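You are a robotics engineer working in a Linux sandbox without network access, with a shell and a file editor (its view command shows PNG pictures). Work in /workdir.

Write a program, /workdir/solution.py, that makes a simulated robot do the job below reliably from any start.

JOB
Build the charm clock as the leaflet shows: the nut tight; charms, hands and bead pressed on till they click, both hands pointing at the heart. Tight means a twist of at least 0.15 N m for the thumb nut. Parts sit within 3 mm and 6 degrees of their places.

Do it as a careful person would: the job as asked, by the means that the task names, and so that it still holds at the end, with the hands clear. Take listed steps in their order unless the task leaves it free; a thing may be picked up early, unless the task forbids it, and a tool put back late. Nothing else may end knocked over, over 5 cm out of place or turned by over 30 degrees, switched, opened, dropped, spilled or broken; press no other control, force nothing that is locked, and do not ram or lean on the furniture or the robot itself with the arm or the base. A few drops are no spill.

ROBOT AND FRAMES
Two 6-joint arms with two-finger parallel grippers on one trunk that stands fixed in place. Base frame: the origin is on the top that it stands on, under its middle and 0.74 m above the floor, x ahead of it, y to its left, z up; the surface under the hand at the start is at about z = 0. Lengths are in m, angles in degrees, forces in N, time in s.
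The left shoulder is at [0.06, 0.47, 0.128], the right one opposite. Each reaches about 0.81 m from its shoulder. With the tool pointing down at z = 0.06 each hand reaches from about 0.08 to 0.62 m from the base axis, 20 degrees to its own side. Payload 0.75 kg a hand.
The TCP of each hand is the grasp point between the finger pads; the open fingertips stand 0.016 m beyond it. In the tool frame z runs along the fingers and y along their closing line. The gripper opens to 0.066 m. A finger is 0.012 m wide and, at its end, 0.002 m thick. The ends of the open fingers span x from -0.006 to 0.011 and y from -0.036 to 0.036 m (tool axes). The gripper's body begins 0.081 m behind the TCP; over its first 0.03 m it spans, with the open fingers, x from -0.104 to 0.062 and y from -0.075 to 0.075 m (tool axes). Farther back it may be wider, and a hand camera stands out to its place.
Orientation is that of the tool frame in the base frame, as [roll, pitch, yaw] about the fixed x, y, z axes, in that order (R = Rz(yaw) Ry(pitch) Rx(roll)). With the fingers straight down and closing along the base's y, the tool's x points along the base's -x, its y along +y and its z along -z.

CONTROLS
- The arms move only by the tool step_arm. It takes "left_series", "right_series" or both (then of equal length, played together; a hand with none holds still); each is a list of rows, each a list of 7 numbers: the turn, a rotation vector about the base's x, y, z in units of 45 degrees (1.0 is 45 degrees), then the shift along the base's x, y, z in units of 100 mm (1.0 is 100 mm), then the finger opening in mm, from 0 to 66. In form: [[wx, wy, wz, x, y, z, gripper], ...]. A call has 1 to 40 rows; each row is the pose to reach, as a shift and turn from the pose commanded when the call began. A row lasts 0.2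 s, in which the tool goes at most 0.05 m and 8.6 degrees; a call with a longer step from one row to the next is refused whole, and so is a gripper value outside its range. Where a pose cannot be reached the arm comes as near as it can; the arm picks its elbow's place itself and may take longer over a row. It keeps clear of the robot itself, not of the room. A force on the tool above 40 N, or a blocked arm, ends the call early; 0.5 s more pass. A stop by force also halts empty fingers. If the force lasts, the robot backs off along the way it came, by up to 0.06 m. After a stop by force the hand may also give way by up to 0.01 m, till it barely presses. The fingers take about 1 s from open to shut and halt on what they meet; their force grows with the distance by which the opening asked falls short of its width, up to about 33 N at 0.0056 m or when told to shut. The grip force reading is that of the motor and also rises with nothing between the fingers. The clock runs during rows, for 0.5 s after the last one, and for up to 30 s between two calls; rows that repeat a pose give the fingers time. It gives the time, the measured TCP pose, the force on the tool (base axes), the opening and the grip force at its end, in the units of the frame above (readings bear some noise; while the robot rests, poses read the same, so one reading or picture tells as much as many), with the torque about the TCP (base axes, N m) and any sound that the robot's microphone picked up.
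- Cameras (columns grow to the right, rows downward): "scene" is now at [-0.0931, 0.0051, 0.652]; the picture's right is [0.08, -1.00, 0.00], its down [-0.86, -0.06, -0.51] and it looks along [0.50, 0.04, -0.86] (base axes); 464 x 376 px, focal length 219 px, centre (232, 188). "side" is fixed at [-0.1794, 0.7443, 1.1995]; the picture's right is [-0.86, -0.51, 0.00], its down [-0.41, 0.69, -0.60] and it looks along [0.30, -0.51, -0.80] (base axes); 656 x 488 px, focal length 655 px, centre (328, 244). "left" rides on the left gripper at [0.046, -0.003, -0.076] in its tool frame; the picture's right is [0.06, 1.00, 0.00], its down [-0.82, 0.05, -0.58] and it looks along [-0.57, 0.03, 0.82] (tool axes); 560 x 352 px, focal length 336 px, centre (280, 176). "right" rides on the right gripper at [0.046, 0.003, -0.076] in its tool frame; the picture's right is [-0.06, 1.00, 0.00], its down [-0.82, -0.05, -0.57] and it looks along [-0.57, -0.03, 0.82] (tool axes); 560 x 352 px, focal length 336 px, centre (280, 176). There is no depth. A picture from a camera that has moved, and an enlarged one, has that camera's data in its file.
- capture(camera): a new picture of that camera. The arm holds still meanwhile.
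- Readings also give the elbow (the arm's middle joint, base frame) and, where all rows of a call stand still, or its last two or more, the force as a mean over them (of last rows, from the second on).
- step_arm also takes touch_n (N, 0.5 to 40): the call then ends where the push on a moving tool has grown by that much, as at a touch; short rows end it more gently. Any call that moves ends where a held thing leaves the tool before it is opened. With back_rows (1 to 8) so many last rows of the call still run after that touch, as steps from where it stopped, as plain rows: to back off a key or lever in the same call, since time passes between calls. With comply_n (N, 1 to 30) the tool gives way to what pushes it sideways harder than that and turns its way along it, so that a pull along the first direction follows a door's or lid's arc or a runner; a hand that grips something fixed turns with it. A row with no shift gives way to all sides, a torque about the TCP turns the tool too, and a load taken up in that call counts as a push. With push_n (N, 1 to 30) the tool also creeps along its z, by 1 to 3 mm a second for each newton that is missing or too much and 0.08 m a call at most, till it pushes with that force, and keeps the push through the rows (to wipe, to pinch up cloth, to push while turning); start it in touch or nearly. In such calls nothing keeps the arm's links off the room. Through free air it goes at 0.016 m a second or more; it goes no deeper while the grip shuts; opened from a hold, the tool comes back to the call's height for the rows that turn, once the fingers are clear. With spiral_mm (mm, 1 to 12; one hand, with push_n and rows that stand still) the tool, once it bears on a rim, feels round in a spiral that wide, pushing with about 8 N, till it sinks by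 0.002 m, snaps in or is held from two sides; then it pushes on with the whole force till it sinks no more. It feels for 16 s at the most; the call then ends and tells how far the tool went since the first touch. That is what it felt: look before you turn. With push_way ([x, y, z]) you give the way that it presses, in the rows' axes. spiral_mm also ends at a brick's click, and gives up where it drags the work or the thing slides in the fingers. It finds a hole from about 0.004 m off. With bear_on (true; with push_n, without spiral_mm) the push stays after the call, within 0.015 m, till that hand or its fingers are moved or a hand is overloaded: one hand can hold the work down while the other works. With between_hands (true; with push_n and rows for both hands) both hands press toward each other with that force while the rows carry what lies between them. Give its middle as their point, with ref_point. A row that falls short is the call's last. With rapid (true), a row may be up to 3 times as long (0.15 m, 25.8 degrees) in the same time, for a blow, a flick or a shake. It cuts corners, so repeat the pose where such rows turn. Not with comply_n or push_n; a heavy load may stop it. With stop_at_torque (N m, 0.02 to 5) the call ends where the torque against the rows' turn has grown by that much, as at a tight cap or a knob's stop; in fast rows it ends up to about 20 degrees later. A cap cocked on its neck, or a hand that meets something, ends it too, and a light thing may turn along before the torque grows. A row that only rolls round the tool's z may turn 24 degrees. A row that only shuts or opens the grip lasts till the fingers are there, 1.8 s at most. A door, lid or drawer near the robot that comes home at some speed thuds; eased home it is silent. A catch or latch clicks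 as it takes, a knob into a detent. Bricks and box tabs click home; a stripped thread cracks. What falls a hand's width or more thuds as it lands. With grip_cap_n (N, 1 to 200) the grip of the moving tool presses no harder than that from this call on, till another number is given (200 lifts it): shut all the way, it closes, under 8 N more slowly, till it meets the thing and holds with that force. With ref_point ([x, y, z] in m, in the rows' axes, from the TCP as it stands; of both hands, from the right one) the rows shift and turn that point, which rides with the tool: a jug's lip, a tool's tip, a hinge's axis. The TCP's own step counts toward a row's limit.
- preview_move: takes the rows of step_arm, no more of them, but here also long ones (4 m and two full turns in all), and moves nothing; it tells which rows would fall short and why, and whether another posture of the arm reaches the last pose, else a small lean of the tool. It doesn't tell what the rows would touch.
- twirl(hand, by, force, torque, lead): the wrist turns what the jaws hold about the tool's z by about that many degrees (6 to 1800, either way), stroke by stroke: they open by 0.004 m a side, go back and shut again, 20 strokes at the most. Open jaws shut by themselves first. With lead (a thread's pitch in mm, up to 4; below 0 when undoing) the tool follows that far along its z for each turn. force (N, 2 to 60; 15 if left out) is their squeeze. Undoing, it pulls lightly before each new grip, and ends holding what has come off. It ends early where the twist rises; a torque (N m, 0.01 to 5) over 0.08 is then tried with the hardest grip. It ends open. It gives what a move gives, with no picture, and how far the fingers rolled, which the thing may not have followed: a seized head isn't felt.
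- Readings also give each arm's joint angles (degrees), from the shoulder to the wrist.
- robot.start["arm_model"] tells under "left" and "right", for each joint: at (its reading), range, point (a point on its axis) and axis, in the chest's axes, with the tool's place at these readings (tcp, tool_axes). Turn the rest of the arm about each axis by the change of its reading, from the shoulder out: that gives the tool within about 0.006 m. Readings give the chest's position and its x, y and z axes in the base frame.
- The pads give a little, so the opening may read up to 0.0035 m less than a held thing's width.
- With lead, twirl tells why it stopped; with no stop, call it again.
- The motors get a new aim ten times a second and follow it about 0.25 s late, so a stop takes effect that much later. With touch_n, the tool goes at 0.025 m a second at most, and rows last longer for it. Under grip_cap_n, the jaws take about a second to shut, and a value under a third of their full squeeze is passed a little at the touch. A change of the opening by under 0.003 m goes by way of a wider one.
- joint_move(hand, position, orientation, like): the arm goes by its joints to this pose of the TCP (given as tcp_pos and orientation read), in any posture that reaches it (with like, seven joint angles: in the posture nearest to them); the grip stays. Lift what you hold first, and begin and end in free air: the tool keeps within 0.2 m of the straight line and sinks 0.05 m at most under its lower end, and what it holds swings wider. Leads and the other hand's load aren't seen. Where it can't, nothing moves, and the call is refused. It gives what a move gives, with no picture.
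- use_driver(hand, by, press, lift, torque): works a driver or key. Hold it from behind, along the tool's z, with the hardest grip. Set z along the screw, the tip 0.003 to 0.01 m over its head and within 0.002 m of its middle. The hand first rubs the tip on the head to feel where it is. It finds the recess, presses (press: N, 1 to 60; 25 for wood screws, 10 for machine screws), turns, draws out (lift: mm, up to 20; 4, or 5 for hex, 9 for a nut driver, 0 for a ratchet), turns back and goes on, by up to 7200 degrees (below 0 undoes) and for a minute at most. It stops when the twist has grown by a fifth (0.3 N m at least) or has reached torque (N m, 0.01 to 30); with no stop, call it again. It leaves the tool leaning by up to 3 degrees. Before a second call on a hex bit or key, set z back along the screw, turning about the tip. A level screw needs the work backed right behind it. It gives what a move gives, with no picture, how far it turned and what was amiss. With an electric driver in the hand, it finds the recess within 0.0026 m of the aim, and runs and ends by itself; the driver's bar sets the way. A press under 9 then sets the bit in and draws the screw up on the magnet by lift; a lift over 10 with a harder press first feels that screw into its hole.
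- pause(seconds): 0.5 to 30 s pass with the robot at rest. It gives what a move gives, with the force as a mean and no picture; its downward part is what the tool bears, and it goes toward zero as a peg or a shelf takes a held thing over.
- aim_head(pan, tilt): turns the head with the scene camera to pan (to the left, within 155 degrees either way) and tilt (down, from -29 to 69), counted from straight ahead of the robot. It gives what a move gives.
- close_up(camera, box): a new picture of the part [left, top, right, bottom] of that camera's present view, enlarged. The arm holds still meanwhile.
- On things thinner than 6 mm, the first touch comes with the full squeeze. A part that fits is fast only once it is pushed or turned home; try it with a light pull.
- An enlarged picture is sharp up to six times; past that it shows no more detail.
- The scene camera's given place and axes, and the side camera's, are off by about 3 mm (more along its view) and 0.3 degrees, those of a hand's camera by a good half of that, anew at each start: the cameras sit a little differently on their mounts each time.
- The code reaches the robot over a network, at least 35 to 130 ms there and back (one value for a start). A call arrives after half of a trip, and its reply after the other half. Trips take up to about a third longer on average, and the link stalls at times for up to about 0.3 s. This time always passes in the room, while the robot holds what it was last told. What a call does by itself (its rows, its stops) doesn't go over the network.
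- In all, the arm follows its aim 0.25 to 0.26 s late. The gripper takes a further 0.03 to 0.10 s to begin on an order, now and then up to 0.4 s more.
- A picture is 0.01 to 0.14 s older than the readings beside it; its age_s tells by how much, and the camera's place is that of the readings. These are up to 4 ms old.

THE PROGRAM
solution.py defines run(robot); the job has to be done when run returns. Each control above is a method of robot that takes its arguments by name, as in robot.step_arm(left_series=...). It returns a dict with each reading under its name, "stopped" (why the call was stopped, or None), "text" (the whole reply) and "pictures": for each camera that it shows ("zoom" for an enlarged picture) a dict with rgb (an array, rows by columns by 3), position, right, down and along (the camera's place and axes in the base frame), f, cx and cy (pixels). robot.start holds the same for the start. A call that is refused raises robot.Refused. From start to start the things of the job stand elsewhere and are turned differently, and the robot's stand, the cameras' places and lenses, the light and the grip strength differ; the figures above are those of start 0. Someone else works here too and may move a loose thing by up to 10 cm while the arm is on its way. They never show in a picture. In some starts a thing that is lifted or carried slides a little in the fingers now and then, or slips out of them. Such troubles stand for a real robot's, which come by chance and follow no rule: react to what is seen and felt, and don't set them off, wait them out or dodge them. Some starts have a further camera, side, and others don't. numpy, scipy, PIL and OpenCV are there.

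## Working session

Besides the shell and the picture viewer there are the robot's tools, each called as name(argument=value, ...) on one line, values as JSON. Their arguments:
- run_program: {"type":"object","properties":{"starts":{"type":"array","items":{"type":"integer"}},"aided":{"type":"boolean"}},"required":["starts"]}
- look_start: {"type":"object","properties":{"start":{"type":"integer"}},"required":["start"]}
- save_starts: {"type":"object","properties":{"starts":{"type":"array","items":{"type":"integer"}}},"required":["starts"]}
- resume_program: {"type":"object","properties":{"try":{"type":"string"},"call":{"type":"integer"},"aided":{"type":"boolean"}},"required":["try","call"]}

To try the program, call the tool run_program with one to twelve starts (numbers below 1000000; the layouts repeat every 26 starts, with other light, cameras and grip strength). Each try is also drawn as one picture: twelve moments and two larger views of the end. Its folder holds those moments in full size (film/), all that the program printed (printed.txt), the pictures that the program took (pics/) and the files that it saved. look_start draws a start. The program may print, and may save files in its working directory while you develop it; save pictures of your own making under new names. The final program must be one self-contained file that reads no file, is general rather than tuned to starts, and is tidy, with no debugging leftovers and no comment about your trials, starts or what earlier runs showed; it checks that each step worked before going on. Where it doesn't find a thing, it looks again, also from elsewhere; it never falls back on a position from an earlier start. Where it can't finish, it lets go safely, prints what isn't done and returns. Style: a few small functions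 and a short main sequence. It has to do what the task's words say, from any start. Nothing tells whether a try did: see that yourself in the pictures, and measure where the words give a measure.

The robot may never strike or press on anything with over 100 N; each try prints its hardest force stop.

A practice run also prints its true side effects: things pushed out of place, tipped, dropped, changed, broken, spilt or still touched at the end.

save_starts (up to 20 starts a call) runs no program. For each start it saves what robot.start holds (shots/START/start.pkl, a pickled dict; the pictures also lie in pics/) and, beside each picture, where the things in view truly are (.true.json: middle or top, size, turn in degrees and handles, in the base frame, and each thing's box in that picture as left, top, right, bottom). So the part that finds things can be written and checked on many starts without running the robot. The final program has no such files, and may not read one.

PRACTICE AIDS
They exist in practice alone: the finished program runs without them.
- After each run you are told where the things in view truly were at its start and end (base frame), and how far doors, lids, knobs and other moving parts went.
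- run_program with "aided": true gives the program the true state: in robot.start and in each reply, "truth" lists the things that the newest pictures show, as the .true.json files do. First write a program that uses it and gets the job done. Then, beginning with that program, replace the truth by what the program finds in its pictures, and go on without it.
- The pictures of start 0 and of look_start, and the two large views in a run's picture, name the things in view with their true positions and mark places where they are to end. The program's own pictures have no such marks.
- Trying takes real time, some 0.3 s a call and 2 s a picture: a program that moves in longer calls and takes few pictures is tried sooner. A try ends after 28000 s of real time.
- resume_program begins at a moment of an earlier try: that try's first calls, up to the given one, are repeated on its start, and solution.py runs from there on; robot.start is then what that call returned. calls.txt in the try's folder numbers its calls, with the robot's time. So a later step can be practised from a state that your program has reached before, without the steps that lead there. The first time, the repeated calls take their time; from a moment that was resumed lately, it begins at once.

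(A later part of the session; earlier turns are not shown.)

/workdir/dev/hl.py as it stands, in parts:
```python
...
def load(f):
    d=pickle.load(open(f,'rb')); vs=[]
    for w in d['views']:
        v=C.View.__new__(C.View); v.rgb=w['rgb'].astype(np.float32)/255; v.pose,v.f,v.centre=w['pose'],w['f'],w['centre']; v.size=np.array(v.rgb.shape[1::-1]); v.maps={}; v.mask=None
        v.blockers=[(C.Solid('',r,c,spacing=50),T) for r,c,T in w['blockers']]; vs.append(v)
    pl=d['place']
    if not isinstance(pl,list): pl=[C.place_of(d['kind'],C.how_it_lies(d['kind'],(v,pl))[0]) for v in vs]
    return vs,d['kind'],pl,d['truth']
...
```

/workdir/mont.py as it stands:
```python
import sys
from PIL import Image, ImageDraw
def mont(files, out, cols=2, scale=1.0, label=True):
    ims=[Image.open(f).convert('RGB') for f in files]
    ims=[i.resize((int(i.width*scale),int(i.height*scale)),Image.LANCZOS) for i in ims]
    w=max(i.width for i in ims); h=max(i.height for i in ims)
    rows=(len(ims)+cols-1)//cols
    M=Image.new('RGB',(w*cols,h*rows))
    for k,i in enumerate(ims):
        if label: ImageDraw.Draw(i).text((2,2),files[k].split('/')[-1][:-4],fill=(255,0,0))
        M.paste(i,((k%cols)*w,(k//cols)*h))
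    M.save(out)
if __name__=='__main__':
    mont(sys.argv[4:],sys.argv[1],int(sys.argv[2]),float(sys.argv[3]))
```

```bash
cd /workdir; awk -F'[\\[|]' '$2>=0 && $2<=160' runs/046_start274/out.txt | cut -c1-170 | grep -v "^$" | head -120
```

```text
[1|2s]    r cmd[ -60.8 -223.0   57.2]1° got[ -57.8 -221.9   60.0] z282.8 F[3.1 0.3 1.1] Tz-0.02 w65.7 
[2|5s]    l cmd[-16.9 409.6  57.7]1° got[-15.4 410.9  61.2] z283.5 F[ 1.2 -0.4  0.8] Tz0.01 w66.0 
[3|5s] mount right [ 2.1 -0.6 -2.4] share 1.00
[4|5s] mount left [-0.9  0.3  2.3] share 1.00
[4|5s] TAKE_STOCK clicks 0 done 0
[8|6s] find_clock [251.5  12.0   0.0] y-7.7 t0.0 leaflet [475.0 -80.0   0.0] y0.0 t0.0
[9|6s] STEP dial real 24s
[13|6s] PICK dial left cost 0.2 at [120.8 292.6   8.9] y-85.2 t3.4 heading -145 tilt 0 spin 0
[14|16s]    l cmd[-208.6 -178.9 -214.5]145° got[-208.6 -178.3 -209.4] z74.4 F[0.5 0.7 1.6] Tz-0.04 w50.0 
[15|16s]  sight dial [126.2 291.4   5.9] y-87.6 t3.5 d [ 5.4 -1.2 -3.1] share 0.99
[16|18s]    l cmd[  0.7  -5.3 -23.2]3° got[  0.6  -5.5 -22.5] z51.4 F[ 1.2 -1.0  2.2] Tz-0.01 w50.0 
[17|18s]    l cmd[ 0.2  0.2 -3.0]0° got[-0.2 -0.5 -3.0] z48.4 F[ 0.0 -0.9  0.8] Tz0.02 w50.0 
[18|18s]  sight dial [127.2 291.2   6.3] y-87.5 t3.5 d [ 1.0 -0.2  0.4] share 1.00
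[19|20s]    l cmd[  1.4   0.0 -15.0]0° got[  0.3  -0.1 -14.8] z33.4 F[-0.7 -0.7  1.9] Tz0.00 w50.0 
[20|20s]    l cmd[ 1.1  0.2 -2.7]0° got[ 0.7 -0.5 -3.1] z30.3 F[-0.9 -0.8  1.8] Tz0.02 w50.0 
[21|20s]  sight dial [127.4 291.2   6.7] y-87.4 t3.5 d [ 0.2 -0.0  0.3] share 0.98
[22|22s]    l cmd[0.0 0.0 0.0]0° got[ 0.5  0.3 -0.9] z29.5 F[-0.7 -2.2  2.0] Tz0.03 w36.2 
[23|23s] EVENT None stopped in row 6 (left hand): the held thing left the tool; the commanded pose is now the measured one
[23|23s]    l cmd[ 129.1 -279.9   93.5]80° got[ 0.3  1.0 71.5] z101.0 F[-0.8 -1.0  1.4] Tz-0.02 w0.0 stopped in row 6 (left hand): the held thing left the tool; the comma
[23|23s] !! seat_dial the dial slipped out
[23|23s] TAKE_STOCK clicks 0 done 0
[24|25s]    l cmd[0.0 0.0 0.0]0° got[ 0.1  0.0 -0.7] z100.3 F[ 0.5 -0.4  1.3] Tz-0.03 w17.2 
[24|25s]  release roll -74.9
[25|26s]    l cmd[ 0.0  0.0 40.0]0° got[-1.3  3.7 33.9] z134.2 F[ 0.1  0.3 -2.2] Tz0.01 w17.2 
[26|31s]    l cmd[207.0 176.9 145.8]148° got[206.4 171.9 147.2] z281.4 F[-1.5 -0.1 -2.5] Tz0.00 w17.2 
[30|31s] find_clock [251.5  12.0   0.0] y-7.7 t0.0 leaflet [475.0 -80.0   0.0] y0.0 t0.0
[31|31s] STEP dial real 75s
[35|31s] PICK dial left cost 0.1 at [116.3 302.6   9.1] y-60.1 t3.4 heading -165 tilt 0 spin 0
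[36|42s]    l cmd[-209.3 -169.3 -211.9]165° got[-208.3 -167.4 -204.7] z76.7 F[-0.1 -0.4  2.3] Tz0.01 w49.8 
[37|42s]  sight dial [122.3 301.7   6.2] y-62.5 t3.4 d [ 6.0 -0.9 -2.9] share 0.98
[38|44s]    l cmd[ -2.1  -0.3 -24.9]3° got[ -1.5  -0.1 -24.2] z51.9 F[0.4 0.1 2.0] Tz0.01 w49.8 
[39|44s]    l cmd[-0.7 -0.3 -3.1]0° got[-0.5 -1.1 -4.1] z47.8 F[ 1.3 -0.5  2.1] Tz-0.01 w49.8 
[40|44s]  sight dial [122.7 301.5   6.5] y-62.3 t3.4 d [ 0.4 -0.3  0.3] share 0.99
[41|45s]    l cmd[ -0.5   2.2 -14.3]0° got[  0.2   1.1 -13.6] z34.0 F[ 0.0 -1.1  1.8] Tz-0.01 w49.8 
[42|46s]    l cmd[-0.7  1.0 -3.1]0° got[-1.3  0.4 -3.9] z30.1 F[ 0.4 -0.4  2.8] Tz0.04 w49.8 
[43|46s]  sight dial [122.9 301.4   6.3] y-62.3 t3.5 d [ 0.3 -0.1 -0.2] share 1.00
[44|47s]    l cmd[0.0 0.0 0.0]0° got[ 0.2 -0.5 -0.1] z29.8 F[-0.7 -0.9  2.7] Tz-0.02 w36.3 
[45|49s] EVENT None stopped in row 6 (left hand): the held thing left the tool; the commanded pose is now the measured one
[45|49s]    l cmd[ 131.7 -290.9   93.1]55° got[ 1.8 -7.0 65.4] z95.2 F[ 0.0 -0.3  0.1] Tz-0.02 w0.1 stopped in row 6 (left hand): the held thing left the tool; the comman
[45|49s] !! seat_dial the dial slipped out
[45|49s] TAKE_STOCK clicks 0 done 0
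[46|50s]    l cmd[0.0 0.0 0.0]0° got[ 0.3 -0.2 -1.3] z93.9 F[ 0.4 -1.1  1.9] Tz-0.07 w17.1 
[46|50s]  release roll -93.1
[47|51s]    l cmd[ 0.4 -1.1 40.0]0° got[-0.2  3.1 34.0] z127.9 F[ 0.0  0.2 -2.3] Tz0.02 w17.1 
[48|57s]    l cmd[209.9 175.0 152.1]167° got[210.3 171.4 152.9] z280.8 F[-1.8  0.1 -2.3] Tz0.05 w17.1 
[52|57s] find_clock [251.5  12.0   0.0] y-7.7 t0.0 leaflet [475.0 -80.0   0.0] y0.0 t0.0
[53|57s] STEP dial real 115s
[57|57s] PICK dial left cost 0.1 at [113.9 313.7   9.2] y-45.2 t3.5 heading -195 tilt 0 spin 0
[59|70s]    l cmd[-210.6 -167.6 -211.2]165° got[-210.4 -168.7 -205.8] z75.0 F[ 0.4 -1.1  1.9] Tz0.05 w49.8 
[60|70s]  sight dial [120.3 312.8   6.6] y-47.6 t3.3 d [ 6.4 -0.9 -2.6] share 0.99
[61|71s]    l cmd[ -1.8   9.6 -23.1]3° got[ -2.2   9.9 -21.6] z53.0 F[ 0.7 -0.3  1.3] Tz0.03 w49.8 
[62|71s]    l cmd[ 0.4 -0.2 -3.7]0° got[ 0.2  0.3 -4.4] z48.6 F[-0.1 -0.9  1.3] Tz-0.04 w49.8 
[63|71s]  sight dial [120.8 312.4   6.3] y-47.5 t3.4 d [ 0.4 -0.3 -0.3] share 0.99
[64|73s]    l cmd[ -1.3   3.4 -14.9]1° got[ -0.3   1.8 -14.1] z34.1 F[-0.6 -1.1  2.0] Tz0.01 w49.8 
[65|73s]    l cmd[-1.1  1.6 -3.3]0° got[-0.9  1.8 -4.1] z30.0 F[0.3 0.5 2.4] Tz0.01 w49.8 
[66|73s]  sight dial [120.9 312.3   6.4] y-47.5 t3.5 d [ 0.2 -0.1  0.1] share 0.99
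[67|74s]    l cmd[0.0 0.0 0.0]0° got[-0.1 -0.3  0.1] z29.7 F[0.1 0.6 4.8] Tz0.01 w36.3 
[68|76s] EVENT None stopped in row 6 (left hand): the held thing left the tool; the commanded pose is now the measured one
[68|76s]    l cmd[ 131.6 -302.0   92.6]40° got[  8.7 -22.7  73.6] z103.3 F[0.2 0.0 0.8] Tz-0.03 w0.1 stopped in row 6 (left hand): the held thing left the tool; the comma
[68|76s] !! seat_dial the dial slipped out
[68|76s] TAKE_STOCK clicks 0 done 0
[69|77s]    l cmd[0.0 0.0 0.0]0° got[-0.3  0.2 -1.5] z101.8 F[ 0.4 -1.6  2.2] Tz0.00 w17.2 
[69|77s]  release roll -124.2
[70|78s]    l cmd[ 0.0  0.0 40.0]0° got[-1.3  4.4 33.4] z135.2 F[ 0.8  0.5 -3.1] Tz-0.02 w17.2 
[72|85s]    l cmd[205.9 175.3 144.8]163° got[205.2 170.1 146.7] z281.9 F[-2.1 -0.5 -1.9] Tz0.00 w17.2 
[76|85s] find_clock [251.5  12.0   0.0] y-7.7 t0.0 leaflet [475.0 -80.0   0.0] y0.0 t0.0
[77|85s] STEP dial real 164s
[81|85s] PICK dial left cost 0.1 at [130.8 300.0   9.3] y-37.6 t3.7 heading -128 tilt 0 spin 0
[82|95s]    l cmd[-196.8 -165.5 -212.2]127° got[-196.2 -165.7 -206.0] z75.9 F[0.4 0.0 1.8] Tz-0.02 w50.0 
[83|95s]  sight dial [135.8 298.2   6.6] y-40.0 t3.7 d [ 4.9 -1.8 -2.8] share 0.97
[84|96s]    l cmd[  0.7  -5.0 -24.4]3° got[  1.0  -3.8 -25.0] z50.8 F[-0.2 -0.6  1.1] Tz0.06 w50.0 
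[85|96s]  sight dial [136.9 298.2   6.3] y-40.0 t3.7 d [ 1.2  0.0 -0.3] share 0.99
[86|97s]    l cmd[  0.9  -1.3 -16.9]0° got[  1.0  -1.7 -17.1] z33.2 F[ 0.1 -0.2  2.2] Tz0.00 w50.0 
[87|98s]    l cmd[-0.0  0.4 -2.5]0° got[ 1.0 -0.3 -2.1] z31.1 F[-0.8 -0.4  0.5] Tz-0.02 w50.0 
[88|99s]    l cmd[-1.0  0.7 -0.4]0° got[-0.2  0.5 -0.3] z30.8 F[-0.3 -1.0  1.7] Tz0.00 w50.0 
[89|99s]  sight dial [137.3 298.1   6.9] y-39.9 t3.7 d [ 0.4 -0.2  0.6] share 0.98
[90|101s]    l cmd[0.0 0.0 0.0]0° got[ 0.0 -0.7 -0.4] z30.3 F[ 0.7 -1.9  6.3] Tz0.02 w37.4 
[91|102s] EVENT None stopped in row 6 (left hand): the held thing left the tool; the commanded pose is now the measured one
[91|102s]    l cmd[ 116.5 -284.8   92.7]32° got[-0.8  2.3 70.8] z101.1 F[-0.5  0.0  1.3] Tz-0.05 w0.2 stopped in row 6 (left hand): the held thing left the tool; the comm
[91|102s] !! seat_dial the dial slipped out
[91|102s] TAKE_STOCK clicks 0 done 0
[92|103s]    l cmd[0.0 0.0 0.0]0° got[-0.1  0.1 -1.0] z100.1 F[ 0.5 -1.3  2.1] Tz0.02 w17.0 
[92|103s]  release roll -61.1
[93|104s]    l cmd[ 0.3 -0.7 40.0]0° got[-1.2  2.7 35.0] z135.1 F[-0.8 -0.7 -2.3] Tz-0.02 w17.0 
[94|109s]    l cmd[197.3 171.0 144.9]131° got[196.8 166.3 145.1] z280.2 F[-2.8  0.3 -2.2] Tz-0.02 w17.0 
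[98|109s] find_clock [251.5  12.0   0.0] y-7.7 t0.0 leaflet [475.0 -80.0   0.0] y0.0 t0.0
[99|109s] STEP dial real 211s
[103|109s] PICK dial left cost 0.1 at [123.7 304.7   9.3] y-36.6 t3.6 heading -112 tilt 0 spin 0
[104|119s]    l cmd[-203.9 -163.9 -210.5]111° got[-201.6 -161.8 -205.3] z74.9 F[0.6 0.0 1.3] Tz-0.04 w50.0 
[105|119s]  sight dial [129.0 303.4   6.2] y-38.9 t3.5 d [ 5.2 -1.3 -3.1] share 0.96
[106|120s]    l cmd[  0.0  -5.5 -23.5]3° got[  0.5  -5.6 -22.7] z51.8 F[ 0.5 -0.4  1.1] Tz0.00 w50.0 
[107|121s]    l cmd[-0.5  0.1 -3.1]0° got[-0.4  0.0 -2.6] z49.2 F[-1.0 -0.7  0.5] Tz0.03 w50.0 
[108|121s]  sight dial [129.9 303.0   6.6] y-38.9 t3.4 d [ 1.0 -0.4  0.4] share 0.97
[109|122s]    l cmd[  0.7   1.0 -15.4]0° got[  0.1   0.4 -15.7] z33.3 F[1.0 0.1 2.0] Tz0.01 w50.0 
[110|123s]    l cmd[ 0.6  0.7 -2.3]0° got[-0.1  0.2 -1.8] z31.5 F[ 0.0 -1.5  2.0] Tz0.02 w50.0 
[111|123s]  sight dial [130.2 302.9   6.6] y-38.8 t3.5 d [ 0.3 -0.1  0.0] share 0.96
[112|124s]    l cmd[0.0 0.0 0.0]0° got[ 0.7  0.1 -0.6] z30.8 F[-1.6 -0.6  7.8] Tz0.04 w36.2 
[113|130s]    l cmd[ 124.4 -290.5   93.2]31° got[ 124.3 -287.9   86.8] z117.6 F[-0.6  0.6 -1.3] Tz-0.02 w34.8 
[114|130s] !! sight the dial is not where it was
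[114|130s] !! seat_dial the dial is not where it was
[114|130s] TAKE_STOCK clicks 0 done 0
[115|136s]    l cmd[ 78.2 458.9 162.4]83° got[ 75.5 454.6 160.5] z278.1 F[-2.1 -0.1 -4.2] Tz0.02 w34.8 
[117|136s] find_clock [251.5  12.0   0.0] y-7.7 t0.0 leaflet [475.0 -80.0   0.0] y0.0 t0.0
[117|136s] SET_DOWN dial [120.8 292.6   8.9] y-85.2 t3.4
[118|143s]    l cmd[-210.6 -175.8 -224.4]161° got[-205.4 -184.5 -209.6] z68.5 F[  2.3 -12.5   7.0] Tz-0.03 w35.8 
[118|143s]  lower from [ -5.4   9.2 -34.8] [ 2.6 -0.8 -0.2]
[119|144s]    l cmd[ 0.0  0.0 -3.5]0° got[-0.2  0.2 -3.6] z64.9 F[  2.4 -14.6   6.5] Tz0.01 w35.6 
[119|144s]  lowered to [ -5.2   9.0 -31.2] [ 2.7 -0.8 -0.3] F6
[120|144s]    l cmd[0.0 0.0 2.6]0° got[-0.1  0.0 -0.2] z64.7 F[  2.0 -15.9   2.7] Tz0.01 w35.6 
[121|145s]    l cmd[0.0 0.0 0.0]0° got[-1.6  5.8 -3.0] z61.7 F[ 0.7 -6.5 -0.3] Tz-0.03 w50.5 
[121|145s]  release roll -87.1
[122|146s]    l cmd[ 0.0  0.0 40.0]0° got[-0.5  4.6 33.6] z95.3 F[ 0.5 -4.3 -2.5] Tz0.00 w50.1 
[123|152s]    l cmd[210.5 178.2 184.7]160° got[209.2 176.7 185.5] z280.8 F[-1.5 -0.2 -1.9] Tz0.01 w49.8 
[124|152s] STEP dial real 280s
[128|152s] PICK dial left cost 0.2 at [114.0 282.6   9.3] y-89.0 t3.8 heading -104 tilt 0 spin 0
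[129|159s]    l cmd[-214.3 -184.6 -211.1]104° got[-212.2 -183.9 -206.2] z74.6 F[0.1 0.6 1.3] Tz0.02 w49.8 
[130|159s]  sight dial [119.2 280.9   6.8] y-91.4 t4.1 d [ 5.2 -1.7 -2.5] share 0.96
[131|160s]    l cmd[  2.4  -8.5 -23.0]3° got[  2.6  -8.7 -22.5] z52.0 F[ 0.9 -0.2  2.0] Tz-0.02 w49.8 
[132|161s]    l cmd[-0.2  0.2 -2.8]0° got[ 0.0  0.5 -2.5] z49.5 F[0.3 0.0 1.9] Tz-0.01 w49.8 
[133|161s]  sight dial [120.1 280.8   6.9] y-91.3 t4.1 d [ 0.9 -0.1  0.1] share 0.96
```

```bash
cd /workdir; cat src/f_planning.py
```

```text
# ---------------------------------------------------------------- choosing a grip

# For each kind: the headings at which the fingers hold it well, and the outline (mm) that they close on.
ANY, ACROSS_TIPS = range(0, 360, 15), range(0, 360, 36)
ALONG_BLADE = (0, 20, -20, 40, -40, 180, 160, -160, 140, -140)
GRIPS = {"dial": (ANY, disc(18)), "nut": (ANY, disc(11.5)), "bead": (ANY, disc(8)),
         "heart": ((0, 43, 90, 137, 180, 223, 270, 317), HEART), "star": (ACROSS_TIPS, STAR),
         "blue flower": (ACROSS_TIPS, FLOWER), "pink flower": (ACROSS_TIPS, FLOWER),
         "hour hand": (ALONG_BLADE, disc(8)), "minute hand": (ALONG_BLADE, disc(8))}
TILTS = (0, 10, 20, 28, -12, -22, -32)
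OVERHANG = {"dial": 0.11, "hour hand": 0.05, "minute hand": 0.07}
HOPELESS, DETOUR = 100.0, 5.0


def sides(kind, heading):
    """Where the fingers meet the part, along their closing line."""
    reach = GRIPS[kind][1] @ polar(MM, heading + 90)
    return reach.min(), reach.max()


def grip_on(kind, heading, tilt):
    """The tool's pose in the part's frame: the pads across its axis, the fingertips 3 mm above its foot."""
    R = pointing(heading, tilt)
    height = (6 if kind == "dial" else 0) + 3 + 5 * abs(R[2, 0]) - 3 * R[2, 2]
    return pose(R, (height * UP - R @ [2 if kind == "nut" else 3, 0, 12.6]) * MM + R[:, 1] * np.mean(sides(kind, heading)))


def tumbled_grip(kind, pitch, edge, heading, tilt):
    """The same for a part that lies pitched over that edge: the pads on its widest place, closing along the axis of its pitch."""
    R = turn([0, 0, edge]) @ turn([0, -pitch, 0]) @ pointing(heading, tilt)
    widest = 4.5 if kind == "star" else 2.5 if "flower" in kind else 0
    height = LOOKS[kind][2] - 5.5 - abs(tilt) / 15 if pitch > 90 else 10 if "hand" in kind else 5
    pads = np.r_[polar(-widest * MM, edge) + polar(np.mean(sides(kind, edge)), edge + 90), height * MM]
    return pose(R, pads - R @ PADS[:3, 3])


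def gripper_points(opening):
    """Points on the fingers, the camera and the underside of the gripper's body, in the tool frame."""
    wedges = np.array([finger.rings for finger in fingers(opening)])
    wedges = np.concatenate([wedges, (wedges + np.roll(wedges, 1, 2)) / 2], 2)
    share = np.linspace(0, 1, 13)[:, None, None, None] ** 1.5
    grids = [np.meshgrid(np.linspace(-0.104, 0.062, 12), np.linspace(-0.075, 0.075, 11), -0.081),
             np.meshgrid([0.05, 0.064], np.linspace(-0.025, 0.025, 6), -0.064)]
    return np.vstack([(wedges[:, 0] * share + wedges[:, 1] * (1 - share)).reshape(-1, 3),
                      *(np.stack(grid, -1).reshape(-1, 3) for grid in grids)])


def posts(kind, T):
    """Upright cylinders (x, y, radius, top) that enclose a part."""
    _, radius, height, _ = LOOKS[kind]
    found = [[*T[:2, 3], (15 if radius in range(11, 15) and kind != "nut" else radius) * MM, T[2, 3] + height * MM]]
    if "hand" in kind:
        found += [[*carry(T, [x, 0, 0])[:2], 6 * MM, T[2, 3] + 2.5 * MM]
                  for x in np.arange(0.014, MODELS[kind][0].rings[..., 0].max(), 0.008)]
    return found


def apart_from(obstacles, T):
    """The posts without those that a part at T stands for or sits on."""
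    own = (norm(obstacles[:, :2] - T[:2, 3], axis=1) < 6 * MM) & (obstacles[:, 3] > T[2, 3] + MM)
    return obstacles[~own]


def room(points, obstacles, leaflet):
    """The least distance from the points to the posts and to the leaflet."""
    beside = norm(points[:, None, :2] - obstacles[:, :2], axis=-1) - obstacles[:, 2]
    least = np.maximum(beside, points[:, None, 2] - obstacles[:, 3]).min()
    if leaflet is not None:
        x, y, z = carry(inv(leaflet), points).T
        least = min(least, np.maximum((z * LEAN - x) * 0.87, np.abs(y) - 0.215).min() - 0.008)
    return least


def strain(arm, T):
    """How near a pose takes the arm to the ends of its reach and of its wrist's range."""
    wrist = arm.leaned(T, -1)[:3, 2] * -0.2 + T[:3, 3] - arm.shoulder
    span = norm(wrist + 0.025 * UP)
    if span > 0.604 or norm(wrist[:2]) < 0.06:
        return HOPELESS + 100 * span
    along = wrist / norm(wrist)
    across = UP - along * along[2]
    forearm = wrist / 2 - across / norm(across) * np.sqrt(0.305 ** 2 - wrist @ wrist / 4)
    bend = np.degrees(np.arccos(forearm @ T[:3, 2] / norm(forearm)))
    hinge = np.cross(forearm, T[:3, 2])
    roll = max(abs(bearing([hinge @ T[:3, 1], hinge @ T[:3, 0]])), abs(arm.roll(T)))
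    if bend > 120 or roll > 166:
        return HOPELESS
    return sum(max(0, excess) ** 2 for excess in ((span - 0.55) / 0.018, (roll - 130) / 25, (bend - 105) / 10))


def awkwardness(arm, T, points, obstacles, leaflet):
    cost = strain(arm, T)
    if cost >= HOPELESS:
        return cost
    spare = room(carry(T, points), obstacles, leaflet)
    cost += 3 * sum(norm(shift[:2]) < 0.03 and norm(turned) < 15 for shift, turned in (gap(T, M) for M in arm.mishaps))
    return cost + (max(0, 9 * MM - spare) / (3 * MM)) ** 2 + (spare < 0) * 20 + (spare < -4 * MM) * HOPELESS


@dataclass
class Plan:
    cost: float
    arm: Arm
    kind: str
    part: np.ndarray
    goal: np.ndarray
    grip: np.ndarray
    spin: float

    @property
    def width(self):
        return np.ptp(sides(self.kind, heading_of(self.grip)))


def plans(arm, kind, part, goal, obstacles, leaflet):
    """The ways of taking the part to its goal with that arm; spin is a turn of the part that doesn't show."""
    headings, width = GRIPS[kind][0], np.ptp(sides(kind, GRIPS[kind][0][0]))
    spins = np.arange(0, 360, LOOKS[kind][3] or 15)
    wide, narrow = gripper_points(width + 14 * MM), gripper_points(width + 5 * MM)
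    at_part, at_goal = apart_from(obstacles, part), apart_from(obstacles, goal)
    for tilt in TILTS:
        putting = functools.cache(lambda h: awkwardness(arm, goal @ grip_on(kind, h, tilt), narrow, at_goal, leaflet))
        for heading in headings:
            grip = grip_on(kind, heading, tilt)
            taking = awkwardness(arm, part @ grip, wide, at_part, leaflet)
            if taking < HOPELESS:
                for spin in spins:
                    turning = abs(arm.roll(goal @ level(0, 0, 0, spin) @ grip) - arm.roll(part @ grip)) / 300
                    cost = taking + putting((heading + spin) % 360) + turning + (tilt / (14 if tilt > 0 else 10)) ** 2
                    yield Plan(cost, arm, kind, part, goal, grip, spin)
```

```bash
cd /workdir; ls runs/046_start274/pics | head -30; ls runs/046_start274/film; awk -F'[\\[|]' '$2>=134 && $2<=160' runs/046_start274/out.txt | cut -c1-170; grep -h "PICK dial" runs/046_start*/out.txt runs/03[5-9]*/out.txt | cut -c1-110 | sort -k7 | head -70
```

```text
000_left.json
000_left.png
000_right.json
000_right.png
000_scene.json
000_scene.png
000_side.json
000_side.png
003_right.json
003_right.png
004_left.json
004_left.png
007_scene.json
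007_scene.png
008_scene.json
008_scene.png
009_zoom.json
009_zoom.png
010_zoom.json
010_zoom.png
011_scene.json
011_scene.png
012_zoom.json
012_zoom.png
017_left.json
017_left.png
020_left.json
020_left.png
023_left.json
023_left.png
00_0s.png
01_49s.png
02_111s.png
03_197s.png
04_332s.png
05_459s.png
06_563s.png
07_787s.png
08_925s.png
09_1096s.png
10_1254s.png
11_1318s.png
[134|162s]    l cmd[  1.0  -0.5 -15.5]0° got[  1.3  -0.2 -14.9] z34.3 F[-0.5 -1.3  2.2] Tz-0.02 w49.8 
[135|163s]    l cmd[-0.3 -0.4 -3.1]0° got[ 0.2 -0.6 -2.1] z32.2 F[ 0.0 -0.5  2.0] Tz-0.01 w49.8 
[136|163s]  sight dial [120.6 280.8   6.8] y-91.3 t4.1 d [ 0.5  0.0 -0.1] share 0.93
[137|164s]    l cmd[0.0 0.0 0.0]0° got[ 0.3 -0.3 -0.6] z31.1 F[-1.1  1.3  5.9] Tz-0.02 w36.2 
[138|170s]    l cmd[ 134.8 -264.9   93.1]83° got[ 135.2 -262.4   85.9] z117.0 F[ 0.4 -1.0 -0.9] Tz0.03 w34.9 
[139|170s]  sight dial [252.3  15.9  81.6] y2.6 t10.8 d [  0.5   0.9 -10.2] share 0.60
[140|171s]    l cmd[ 4.9 -6.7 -1.8]15° got[ 3.0 -7.0 -4.6] z112.4 F[-2.3  5.3 -3.9] Tz0.01 w34.9 
[141|172s]    l cmd[1.9 0.3 0.0]1° got[ 1.6  0.4 -0.8] z111.6 F[-1.2  0.8 -2.1] Tz-0.03 w34.9 
[142|172s]  sight dial [250.3  12.1  87.5] y-7.2 t10.5 d [-0.7 -0.2 10.0] share 0.97
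[143|173s]    l cmd[ 4.8 -2.2 -6.9]10° got[ 6.0 -2.4 -6.4] z105.2 F[-3.5  6.6 -2.4] Tz0.01 w34.9 
[144|174s]    l cmd[-1.2  0.2 -2.4]0° got[-0.2 -0.3 -2.9] z102.3 F[ 1.4 -2.8 -0.6] Tz-0.02 w34.9 
[145|175s]    l cmd[-1.0  0.5  0.0]0° got[-0.9  1.1 -4.3] z98.0 F[ 3.0 -5.7 -0.8] Tz-0.04 w34.9 
[146|175s]  sight dial [251.0  12.9  74.7] y-7.3 t0.0 d [-0.5  0.4 -1.5] share 0.98
[147|175s]  sight dial [250.9  12.9  74.7] y-7.4 t0.0 d [-0.1  0.0 -0.0] share 0.97
[148|176s]    l cmd[ 0.0  0.0 17.3]0° got[ 0.3  0.3 20.5] z118.5 F[-3.7  6.5 -4.0] Tz0.04 w34.9 
[149|177s]    l cmd[  0.2  -1.4 -12.7]1° got[ 0.6 -2.5 -7.6] z110.9 F[ 1.1 -1.4 -0.8] Tz-0.04 w34.9 
[150|178s]    l cmd[-0.4  1.1 -5.9]1° got[-1.1  0.7 -8.9] z102.0 F[-3.5  6.6 -4.3] Tz0.04 w34.9 
[151|179s]    l cmd[0.7 0.4 0.0]0° got[-0.1  0.3 -0.5] z101.5 F[ 0.5 -0.9 -0.9] Tz-0.01 w34.9 
[152|179s]  sight dial [250.5  11.8  77.9] y-7.9 t0.5 d [-0.1 -0.3 -0.4] share 0.98
[153|180s]    l cmd[1.0 0.4 0.0]1° got[ 0.0 -0.1 -2.2] z99.3 F[ 1.6 -3.0 -0.3] Tz-0.03 w34.9 
[154|180s]    l cmd[1.0 0.5 0.0]1° got[ -0.2   1.8 -10.6] z88.7 F[ 4.5 -8.0 -1.9] Tz0.00 w34.9 
[155|181s]    l cmd[ 1.2 -1.3  0.0]1° got[ 0.7 -1.6 -0.1] z88.6 F[ 2.3 -6.2 -2.1] Tz0.02 w34.9 
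[156|181s]  sight dial [251.1  12.3  65.3] y-7.7 t0.5 d [0.2 0.5 0.2] share 0.96
[157|181s]  sight dial [251.8  11.8  65.3] y-7.7 t0.2 d [ 0.7 -0.5  0.0] share 0.96
[158|183s]    l cmd[ -0.3   0.2 -23.5]0° got[  0.5   0.2 -20.4] z68.2 F[ 3.5 -7.5 -2.0] Tz-0.02 w34.9 
[159|183s]    l cmd[-0.8  0.0 -5.1]0° got[ 0.0  0.0 -3.5] z64.7 F[ 4.4 -6.8 -2.0] Tz-0.01 w34.9 
[160|184s]    l cmd[-0.8  0.0 -3.3]1° got[-0.3  0.5 -3.0] z61.7 F[-0.5 -0.5 -2.1] Tz0.06 w34.9 
[57|57s] PICK dial left cost 0.1 at [113.9 313.7   9.2] y-45.2 t3.5 heading -195 tilt 0 spin 0
[128|152s] PICK dial left cost 0.2 at [114.0 282.6   9.3] y-89.0 t3.8 heading -104 tilt 0 spin 0
[35|31s] PICK dial left cost 0.1 at [116.3 302.6   9.1] y-60.1 t3.4 heading -165 tilt 0 spin 0
[13|6s] PICK dial left cost 0.2 at [120.8 292.6   8.9] y-85.2 t3.4 heading -145 tilt 0 spin 0
[103|109s] PICK dial left cost 0.1 at [123.7 304.7   9.3] y-36.6 t3.6 heading -112 tilt 0 spin 0
[81|85s] PICK dial left cost 0.1 at [130.8 300.0   9.3] y-37.6 t3.7 heading -128 tilt 0 spin 0
[13|6s] PICK dial left cost 1.5 at [204.4 272.7   7.0] y118.4 t2.8 heading 58 tilt -10 spin 0
[13|6s] PICK dial left cost 2.3 at [217.4 300.1   7.4] y164.3 t3.0 heading 29 tilt -20 spin 0
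[13|6s] PICK dial left cost 0.4 at [222.8 331.8   9.8] y90.8 t4.7 heading -104 tilt 0 spin 0
[13|4s] PICK dial left cost 3.9 at [222.9 276.2   6.5] y172.0 t3.0 heading 82 tilt -20 spin 0
[13|7s] PICK dial left cost 0.4 at [225.1 339.5  10.3] y91.0 t4.7 heading -104 tilt 0 spin 0
[13|4s] PICK dial left cost 4.0 at [225.2 275.6  -0.7] y172.1 t3.1 heading 82 tilt -20 spin 0
[13|6s] PICK dial left cost 0.7 at [246.5 301.7   7.4] y66.0 t3.1 heading 66 tilt -10 spin 0
[13|6s] PICK dial left cost 3.0 at [265.3 297.4  12.0] y-166.4 t4.8 heading -17 tilt 12 spin 0
[13|6s] PICK dial left cost 0.6 at [269.4 450.8  12.9] y173.5 t4.4 heading -97 tilt 0 spin 0
[13|6s] PICK dial left cost 0.6 at [275.1 453.5  10.6] y173.5 t4.5 heading -97 tilt 0 spin 0
[33|21s] PICK dial left cost 0.4 at [293.7 589.8  15.8] y-80.2 t4.8 heading -35 tilt 0 spin 0
[13|4s] PICK dial left cost 0.4 at [294.9 592.4   8.0] y-79.1 t4.7 heading -34 tilt 0 spin 0
[13|4s] PICK dial left cost 0.4 at [298.4 589.8  15.9] y-79.2 t4.8 heading -34 tilt 0 spin 0
[13|4s] PICK dial left cost 2.4 at [298.7 358.3   6.2] y-45.0 t0.7 heading -120 tilt -20 spin 0
[13|6s] PICK dial left cost 0.5 at [321.8 426.4  14.6] y30.6 t5.4 heading -269 tilt 0 spin 0
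[13|7s] PICK dial left cost 0.5 at [324.6 420.1  13.5] y30.5 t5.7 heading -269 tilt 0 spin 0
[13|4s] PICK dial left cost 0.2 at [336.3 289.0  15.3] y95.7 t6.7 heading -24 tilt 0 spin 0
[104|102s] PICK dial left cost 0.5 at [336.7 485.6   8.4] y-77.5 t0.7 heading -78 tilt 0 spin 0
[25|19s] PICK dial left cost 2.2 at [346.3 374.2   2.7] y91.7 t1.0 heading 47 tilt -20 spin 0
[13|6s] PICK dial left cost 0.4 at [347.7 410.9   8.8] y-78.3 t4.8 heading -93 tilt 0 spin 0
[13|6s] PICK dial left cost 0.4 at [357.4 413.4  16.7] y-78.4 t4.9 heading -93 tilt 0 spin 0
[66|66s] PICK dial left cost 0.4 at [359.3 423.2  16.5] y-77.2 t4.6 heading -77 tilt 0 spin 0
[13|7s] PICK dial left cost 2.3 at [378.5 286.6   7.4] y108.8 t3.6 heading 79 tilt -20 spin 0
[13|6s] PICK dial left cost 0.4 at [379.2 401.4  13.7] y20.2 t4.8 heading 50 tilt 0 spin 0
[13|7s] PICK dial left cost 0.4 at [379.4 397.6  14.0] y20.3 t5.0 heading 50 tilt 0 spin 0
[13|6s] PICK dial left cost 2.3 at [390.8 292.3  18.8] y-24.5 t0.0 heading -100 tilt -20 spin 0
[81|78s] PICK dial left cost 0.5 at [411.0 486.0   9.2] y-77.6 t0.7 heading -78 tilt 0 spin 0
[13|6s] PICK dial left cost 0.6 at [426.0 400.1   0.1] y-160.4 t0.1 heading 20 tilt 0 spin 0
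[13|6s] PICK dial left cost 0.3 at [480.2 365.7  12.3] y125.4 t5.5 heading -85 tilt 0 spin 0
[13|6s] PICK dial left cost 0.6 at [488.1 286.1  16.9] y-138.2 t0.3 heading -108 tilt 0 spin 0
```

```bash
cd /workdir; python3 mont.py m.png 2 1.2 runs/046_start274/pics/000_side.png runs/046_start274/film/01_49s.png runs/046_start274/pics/000_scene.png runs/046_start274/film/02_111s.png
```

```text
(no output)
```

View /workdir/m.png

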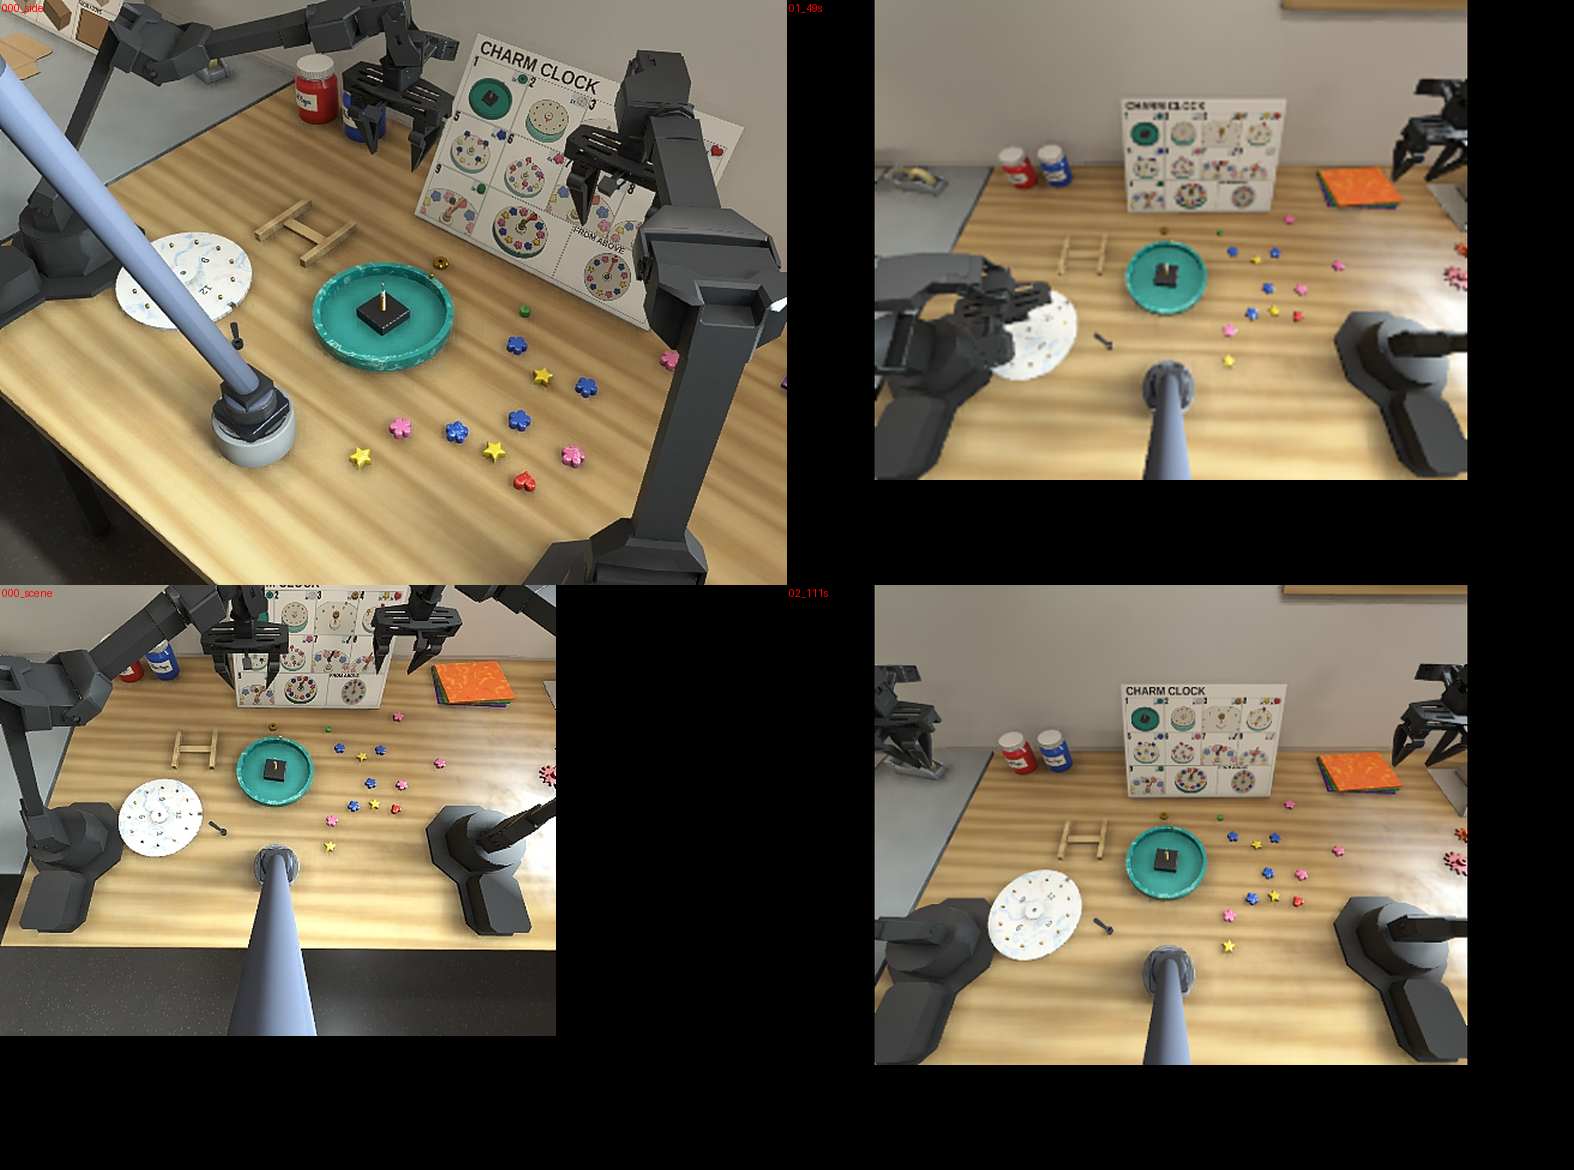

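```bash
cd /workdir; python3 - <<'E'
import cv2,json,numpy as np
ims=[]
for p,box in (('runs/046_start274/pics/000_side',(0,100,260,320)),('start0/pics/000_side',None)):
    im=cv2.imread(p+'.png'); j=json.load(open(p+'.json')); print(j)
    k=3
    im=cv2.resize(im,None,fx=k,fy=k,interpolation=cv2.INTER_CUBIC)
    def pr(q):
        d=np.array(q)-j['position']; z=d@j['along']
        return np.stack([j['cx']+j['f']*(d@j['right'])/z,j['cy']+j['f']*(d@j['down'])/z],-1)*k
    a=np.linspace(0,2*np.pi,60)
    for y in (0.47,-0.47):
      for r,z,c in ((0.09,0,(0,255,0)),(0.07,0.05,(0,0,255)),(0.07,0.1,(255,0,0))):
        P=pr(np.c_[0.06+r*np.cos(a),y+r*np.sin(a),0*a+z]); cv2.polylines(im,[P.astype(np.int32)],True,c,1)
    if box: im=im[box[1]*k:box[3]*k,box[0]*k:box[2]*k]
    cv2.imwrite('m1.png' if box else 'm2.png',im)
E
python3 - <<'E'
import pickle
L=pickle.load(open('/workdir/runs/046_start274/log.pkl','rb'))
for n,name,kw,e,last in L:
    if n in (22,23,45,68,91,113,118,138):
        print(n,[[round(x,2) for x in r[3:6]] for r in kw['left_series'][:8]],e['left_tcp_pos'],e['left_joint angles'])
E
```

```text
{'position': [-0.3629, -0.5202, 0.83], 'right': [0.6349, -0.7726, 0.0], 'down': [-0.5328, -0.4378, -0.7242], 'along': [0.5595, 0.4598, -0.6896], 'f': 670.4, 'cx': 328.0, 'cy': 244.0, 'age_s': 0.073}
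{'position': [-0.1794, 0.7443, 1.1995], 'right': [-0.8598, -0.5107, 0.0], 'down': [-0.4099, 0.6901, -0.5964], 'along': [0.3046, -0.5128, -0.8027], 'f': 654.6, 'cx': 328.0, 'cy': 244.0, 'age_s': 0.09}
22 [[np.float64(0.0), np.float64(0.0), np.float64(0.0)]] [0.1239, 0.2884, 0.0295] [72.9, -14.5, 0.0, 147.5, -3.0, 49.8, -72.7]
23 [[np.float64(0.0), np.float64(0.0), np.float64(0.21)], [np.float64(0.0), np.float64(0.0), np.float64(0.41)], [np.float64(0.0), np.float64(0.0), np.float64(0.62)], [np.float64(0.0), np.float64(0.0), np.float64(0.82)], [np.float64(0.0), np.float64(0.0), np.float64(1.03)], [np.float64(0.0), np.float64(0.0), np.float64(1.03)], [np.float64(0.05), np.float64(-0.13), np.float64(1.03)], [np.float64(0.09), np.float64(-0.26), np.float64(1.03)]] [0.1242, 0.2894, 0.101] [72.8, -24.5, 0.0, 139.2, -2.5, 68.5, -74.0]
45 [[np.float64(0.01), np.float64(-0.03), np.float64(0.2)], [np.float64(0.02), np.float64(-0.05), np.float64(0.41)], [np.float64(0.03), np.float64(-0.08), np.float64(0.61)], [np.float64(0.04), np.float64(-0.11), np.float64(0.82)], [np.float64(0.05), np.float64(-0.14), np.float64(1.02)], [np.float64(0.05), np.float64(-0.14), np.float64(1.02)], [np.float64(0.13), np.float64(-0.37), np.float64(1.02)], [np.float64(0.13), np.float64(-0.37), np.float64(1.02)]] [0.12, 0.2921, 0.0952] [74.3, -25.0, 0.0, 140.8, -3.0, 67.0, -92.1]
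68 [[np.float64(0.02), np.float64(-0.07), np.float64(0.2)], [np.float64(0.05), np.float64(-0.13), np.float64(0.41)], [np.float64(0.07), np.float64(-0.2), np.float64(0.61)], [np.float64(0.1), np.float64(-0.26), np.float64(0.82)], [np.float64(0.12), np.float64(-0.33), np.float64(1.02)], [np.float64(0.12), np.float64(-0.33), np.float64(1.02)], [np.float64(0.18), np.float64(-0.5), np.float64(1.02)], [np.float64(0.18), np.float64(-0.5), np.float64(1.02)]] [0.1257, 0.2901, 0.1033] [73.5, -25.2, 0.0, 139.3, -3.6, 68.5, -122.8]
91 [[np.float64(0.0), np.float64(0.0), np.float64(0.2)], [np.float64(0.0), np.float64(0.0), np.float64(0.41)], [np.float64(0.0), np.float64(0.0), np.float64(0.61)], [np.float64(0.0), np.float64(0.0), np.float64(0.81)], [np.float64(0.0), np.float64(0.0), np.float64(1.02)], [np.float64(0.0), np.float64(0.0), np.float64(1.02)], [np.float64(0.06), np.float64(-0.13), np.float64(1.02)], [np.float64(0.11), np.float64(-0.26), np.float64(1.02)]] [0.134, 0.2962, 0.1011] [69.5, -24.8, 0.0, 139.4, -2.6, 68.9, -60.2]
113 [[np.float64(0.01), np.float64(-0.02), np.float64(0.2)], [np.float64(0.01), np.float64(-0.03), np.float64(0.4)], [np.float64(0.02), np.float64(-0.05), np.float64(0.61)], [np.float64(0.03), np.float64(-0.07), np.float64(0.81)], [np.float64(0.03), np.float64(-0.09), np.float64(1.01)], [np.float64(0.03), np.float64(-0.09), np.float64(1.01)], [np.float64(0.08), np.float64(-0.21), np.float64(1.01)], [np.float64(0.13), np.float64(-0.34), np.float64(1.01)]] [0.2518, 0.0111, 0.1176] [67.5, 30.3, 0.0, 67.3, -0.5, 83.3, -15.4]
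118 [[np.float64(-0.22), np.float64(0.0), np.float64(0.0)], [np.float64(-0.22), np.float64(0.0), np.float64(0.0)], [np.float64(-0.3), np.float64(-0.1), np.float64(-0.09)], [np.float64(-0.37), np.float64(-0.2), np.float64(-0.19)], [np.float64(-0.44), np.float64(-0.29), np.float64(-0.28)], [np.float64(-0.52), np.float64(-0.39), np.float64(-0.37)], [np.float64(-0.59), np.float64(-0.49), np.float64(-0.47)], [np.float64(-0.67), np.float64(-0.59), np.float64(-0.56)]] [0.1219, 0.2812, 0.0685] [73.0, -22.0, 0.0, 144.3, -1.4, 57.1, -86.3]
138 [[np.float64(0.0), np.float64(0.0), np.float64(0.2)], [np.float64(0.0), np.float64(0.0), np.float64(0.4)], [np.float64(0.0), np.float64(0.0), np.float64(0.61)], [np.float64(0.0), np.float64(0.0), np.float64(0.81)], [np.float64(0.0), np.float64(0.0), np.float64(1.01)], [np.float64(0.0), np.float64(0.0), np.float64(1.01)], [np.float64(0.05), np.float64(-0.16), np.float64(1.01)], [np.float64(0.05), np.float64(-0.16), np.float64(1.01)]] [0.2549, 0.0133, 0.117] [66.9, 30.3, 0.0, 67.4, -0.1, 83.3, 44.0]
```

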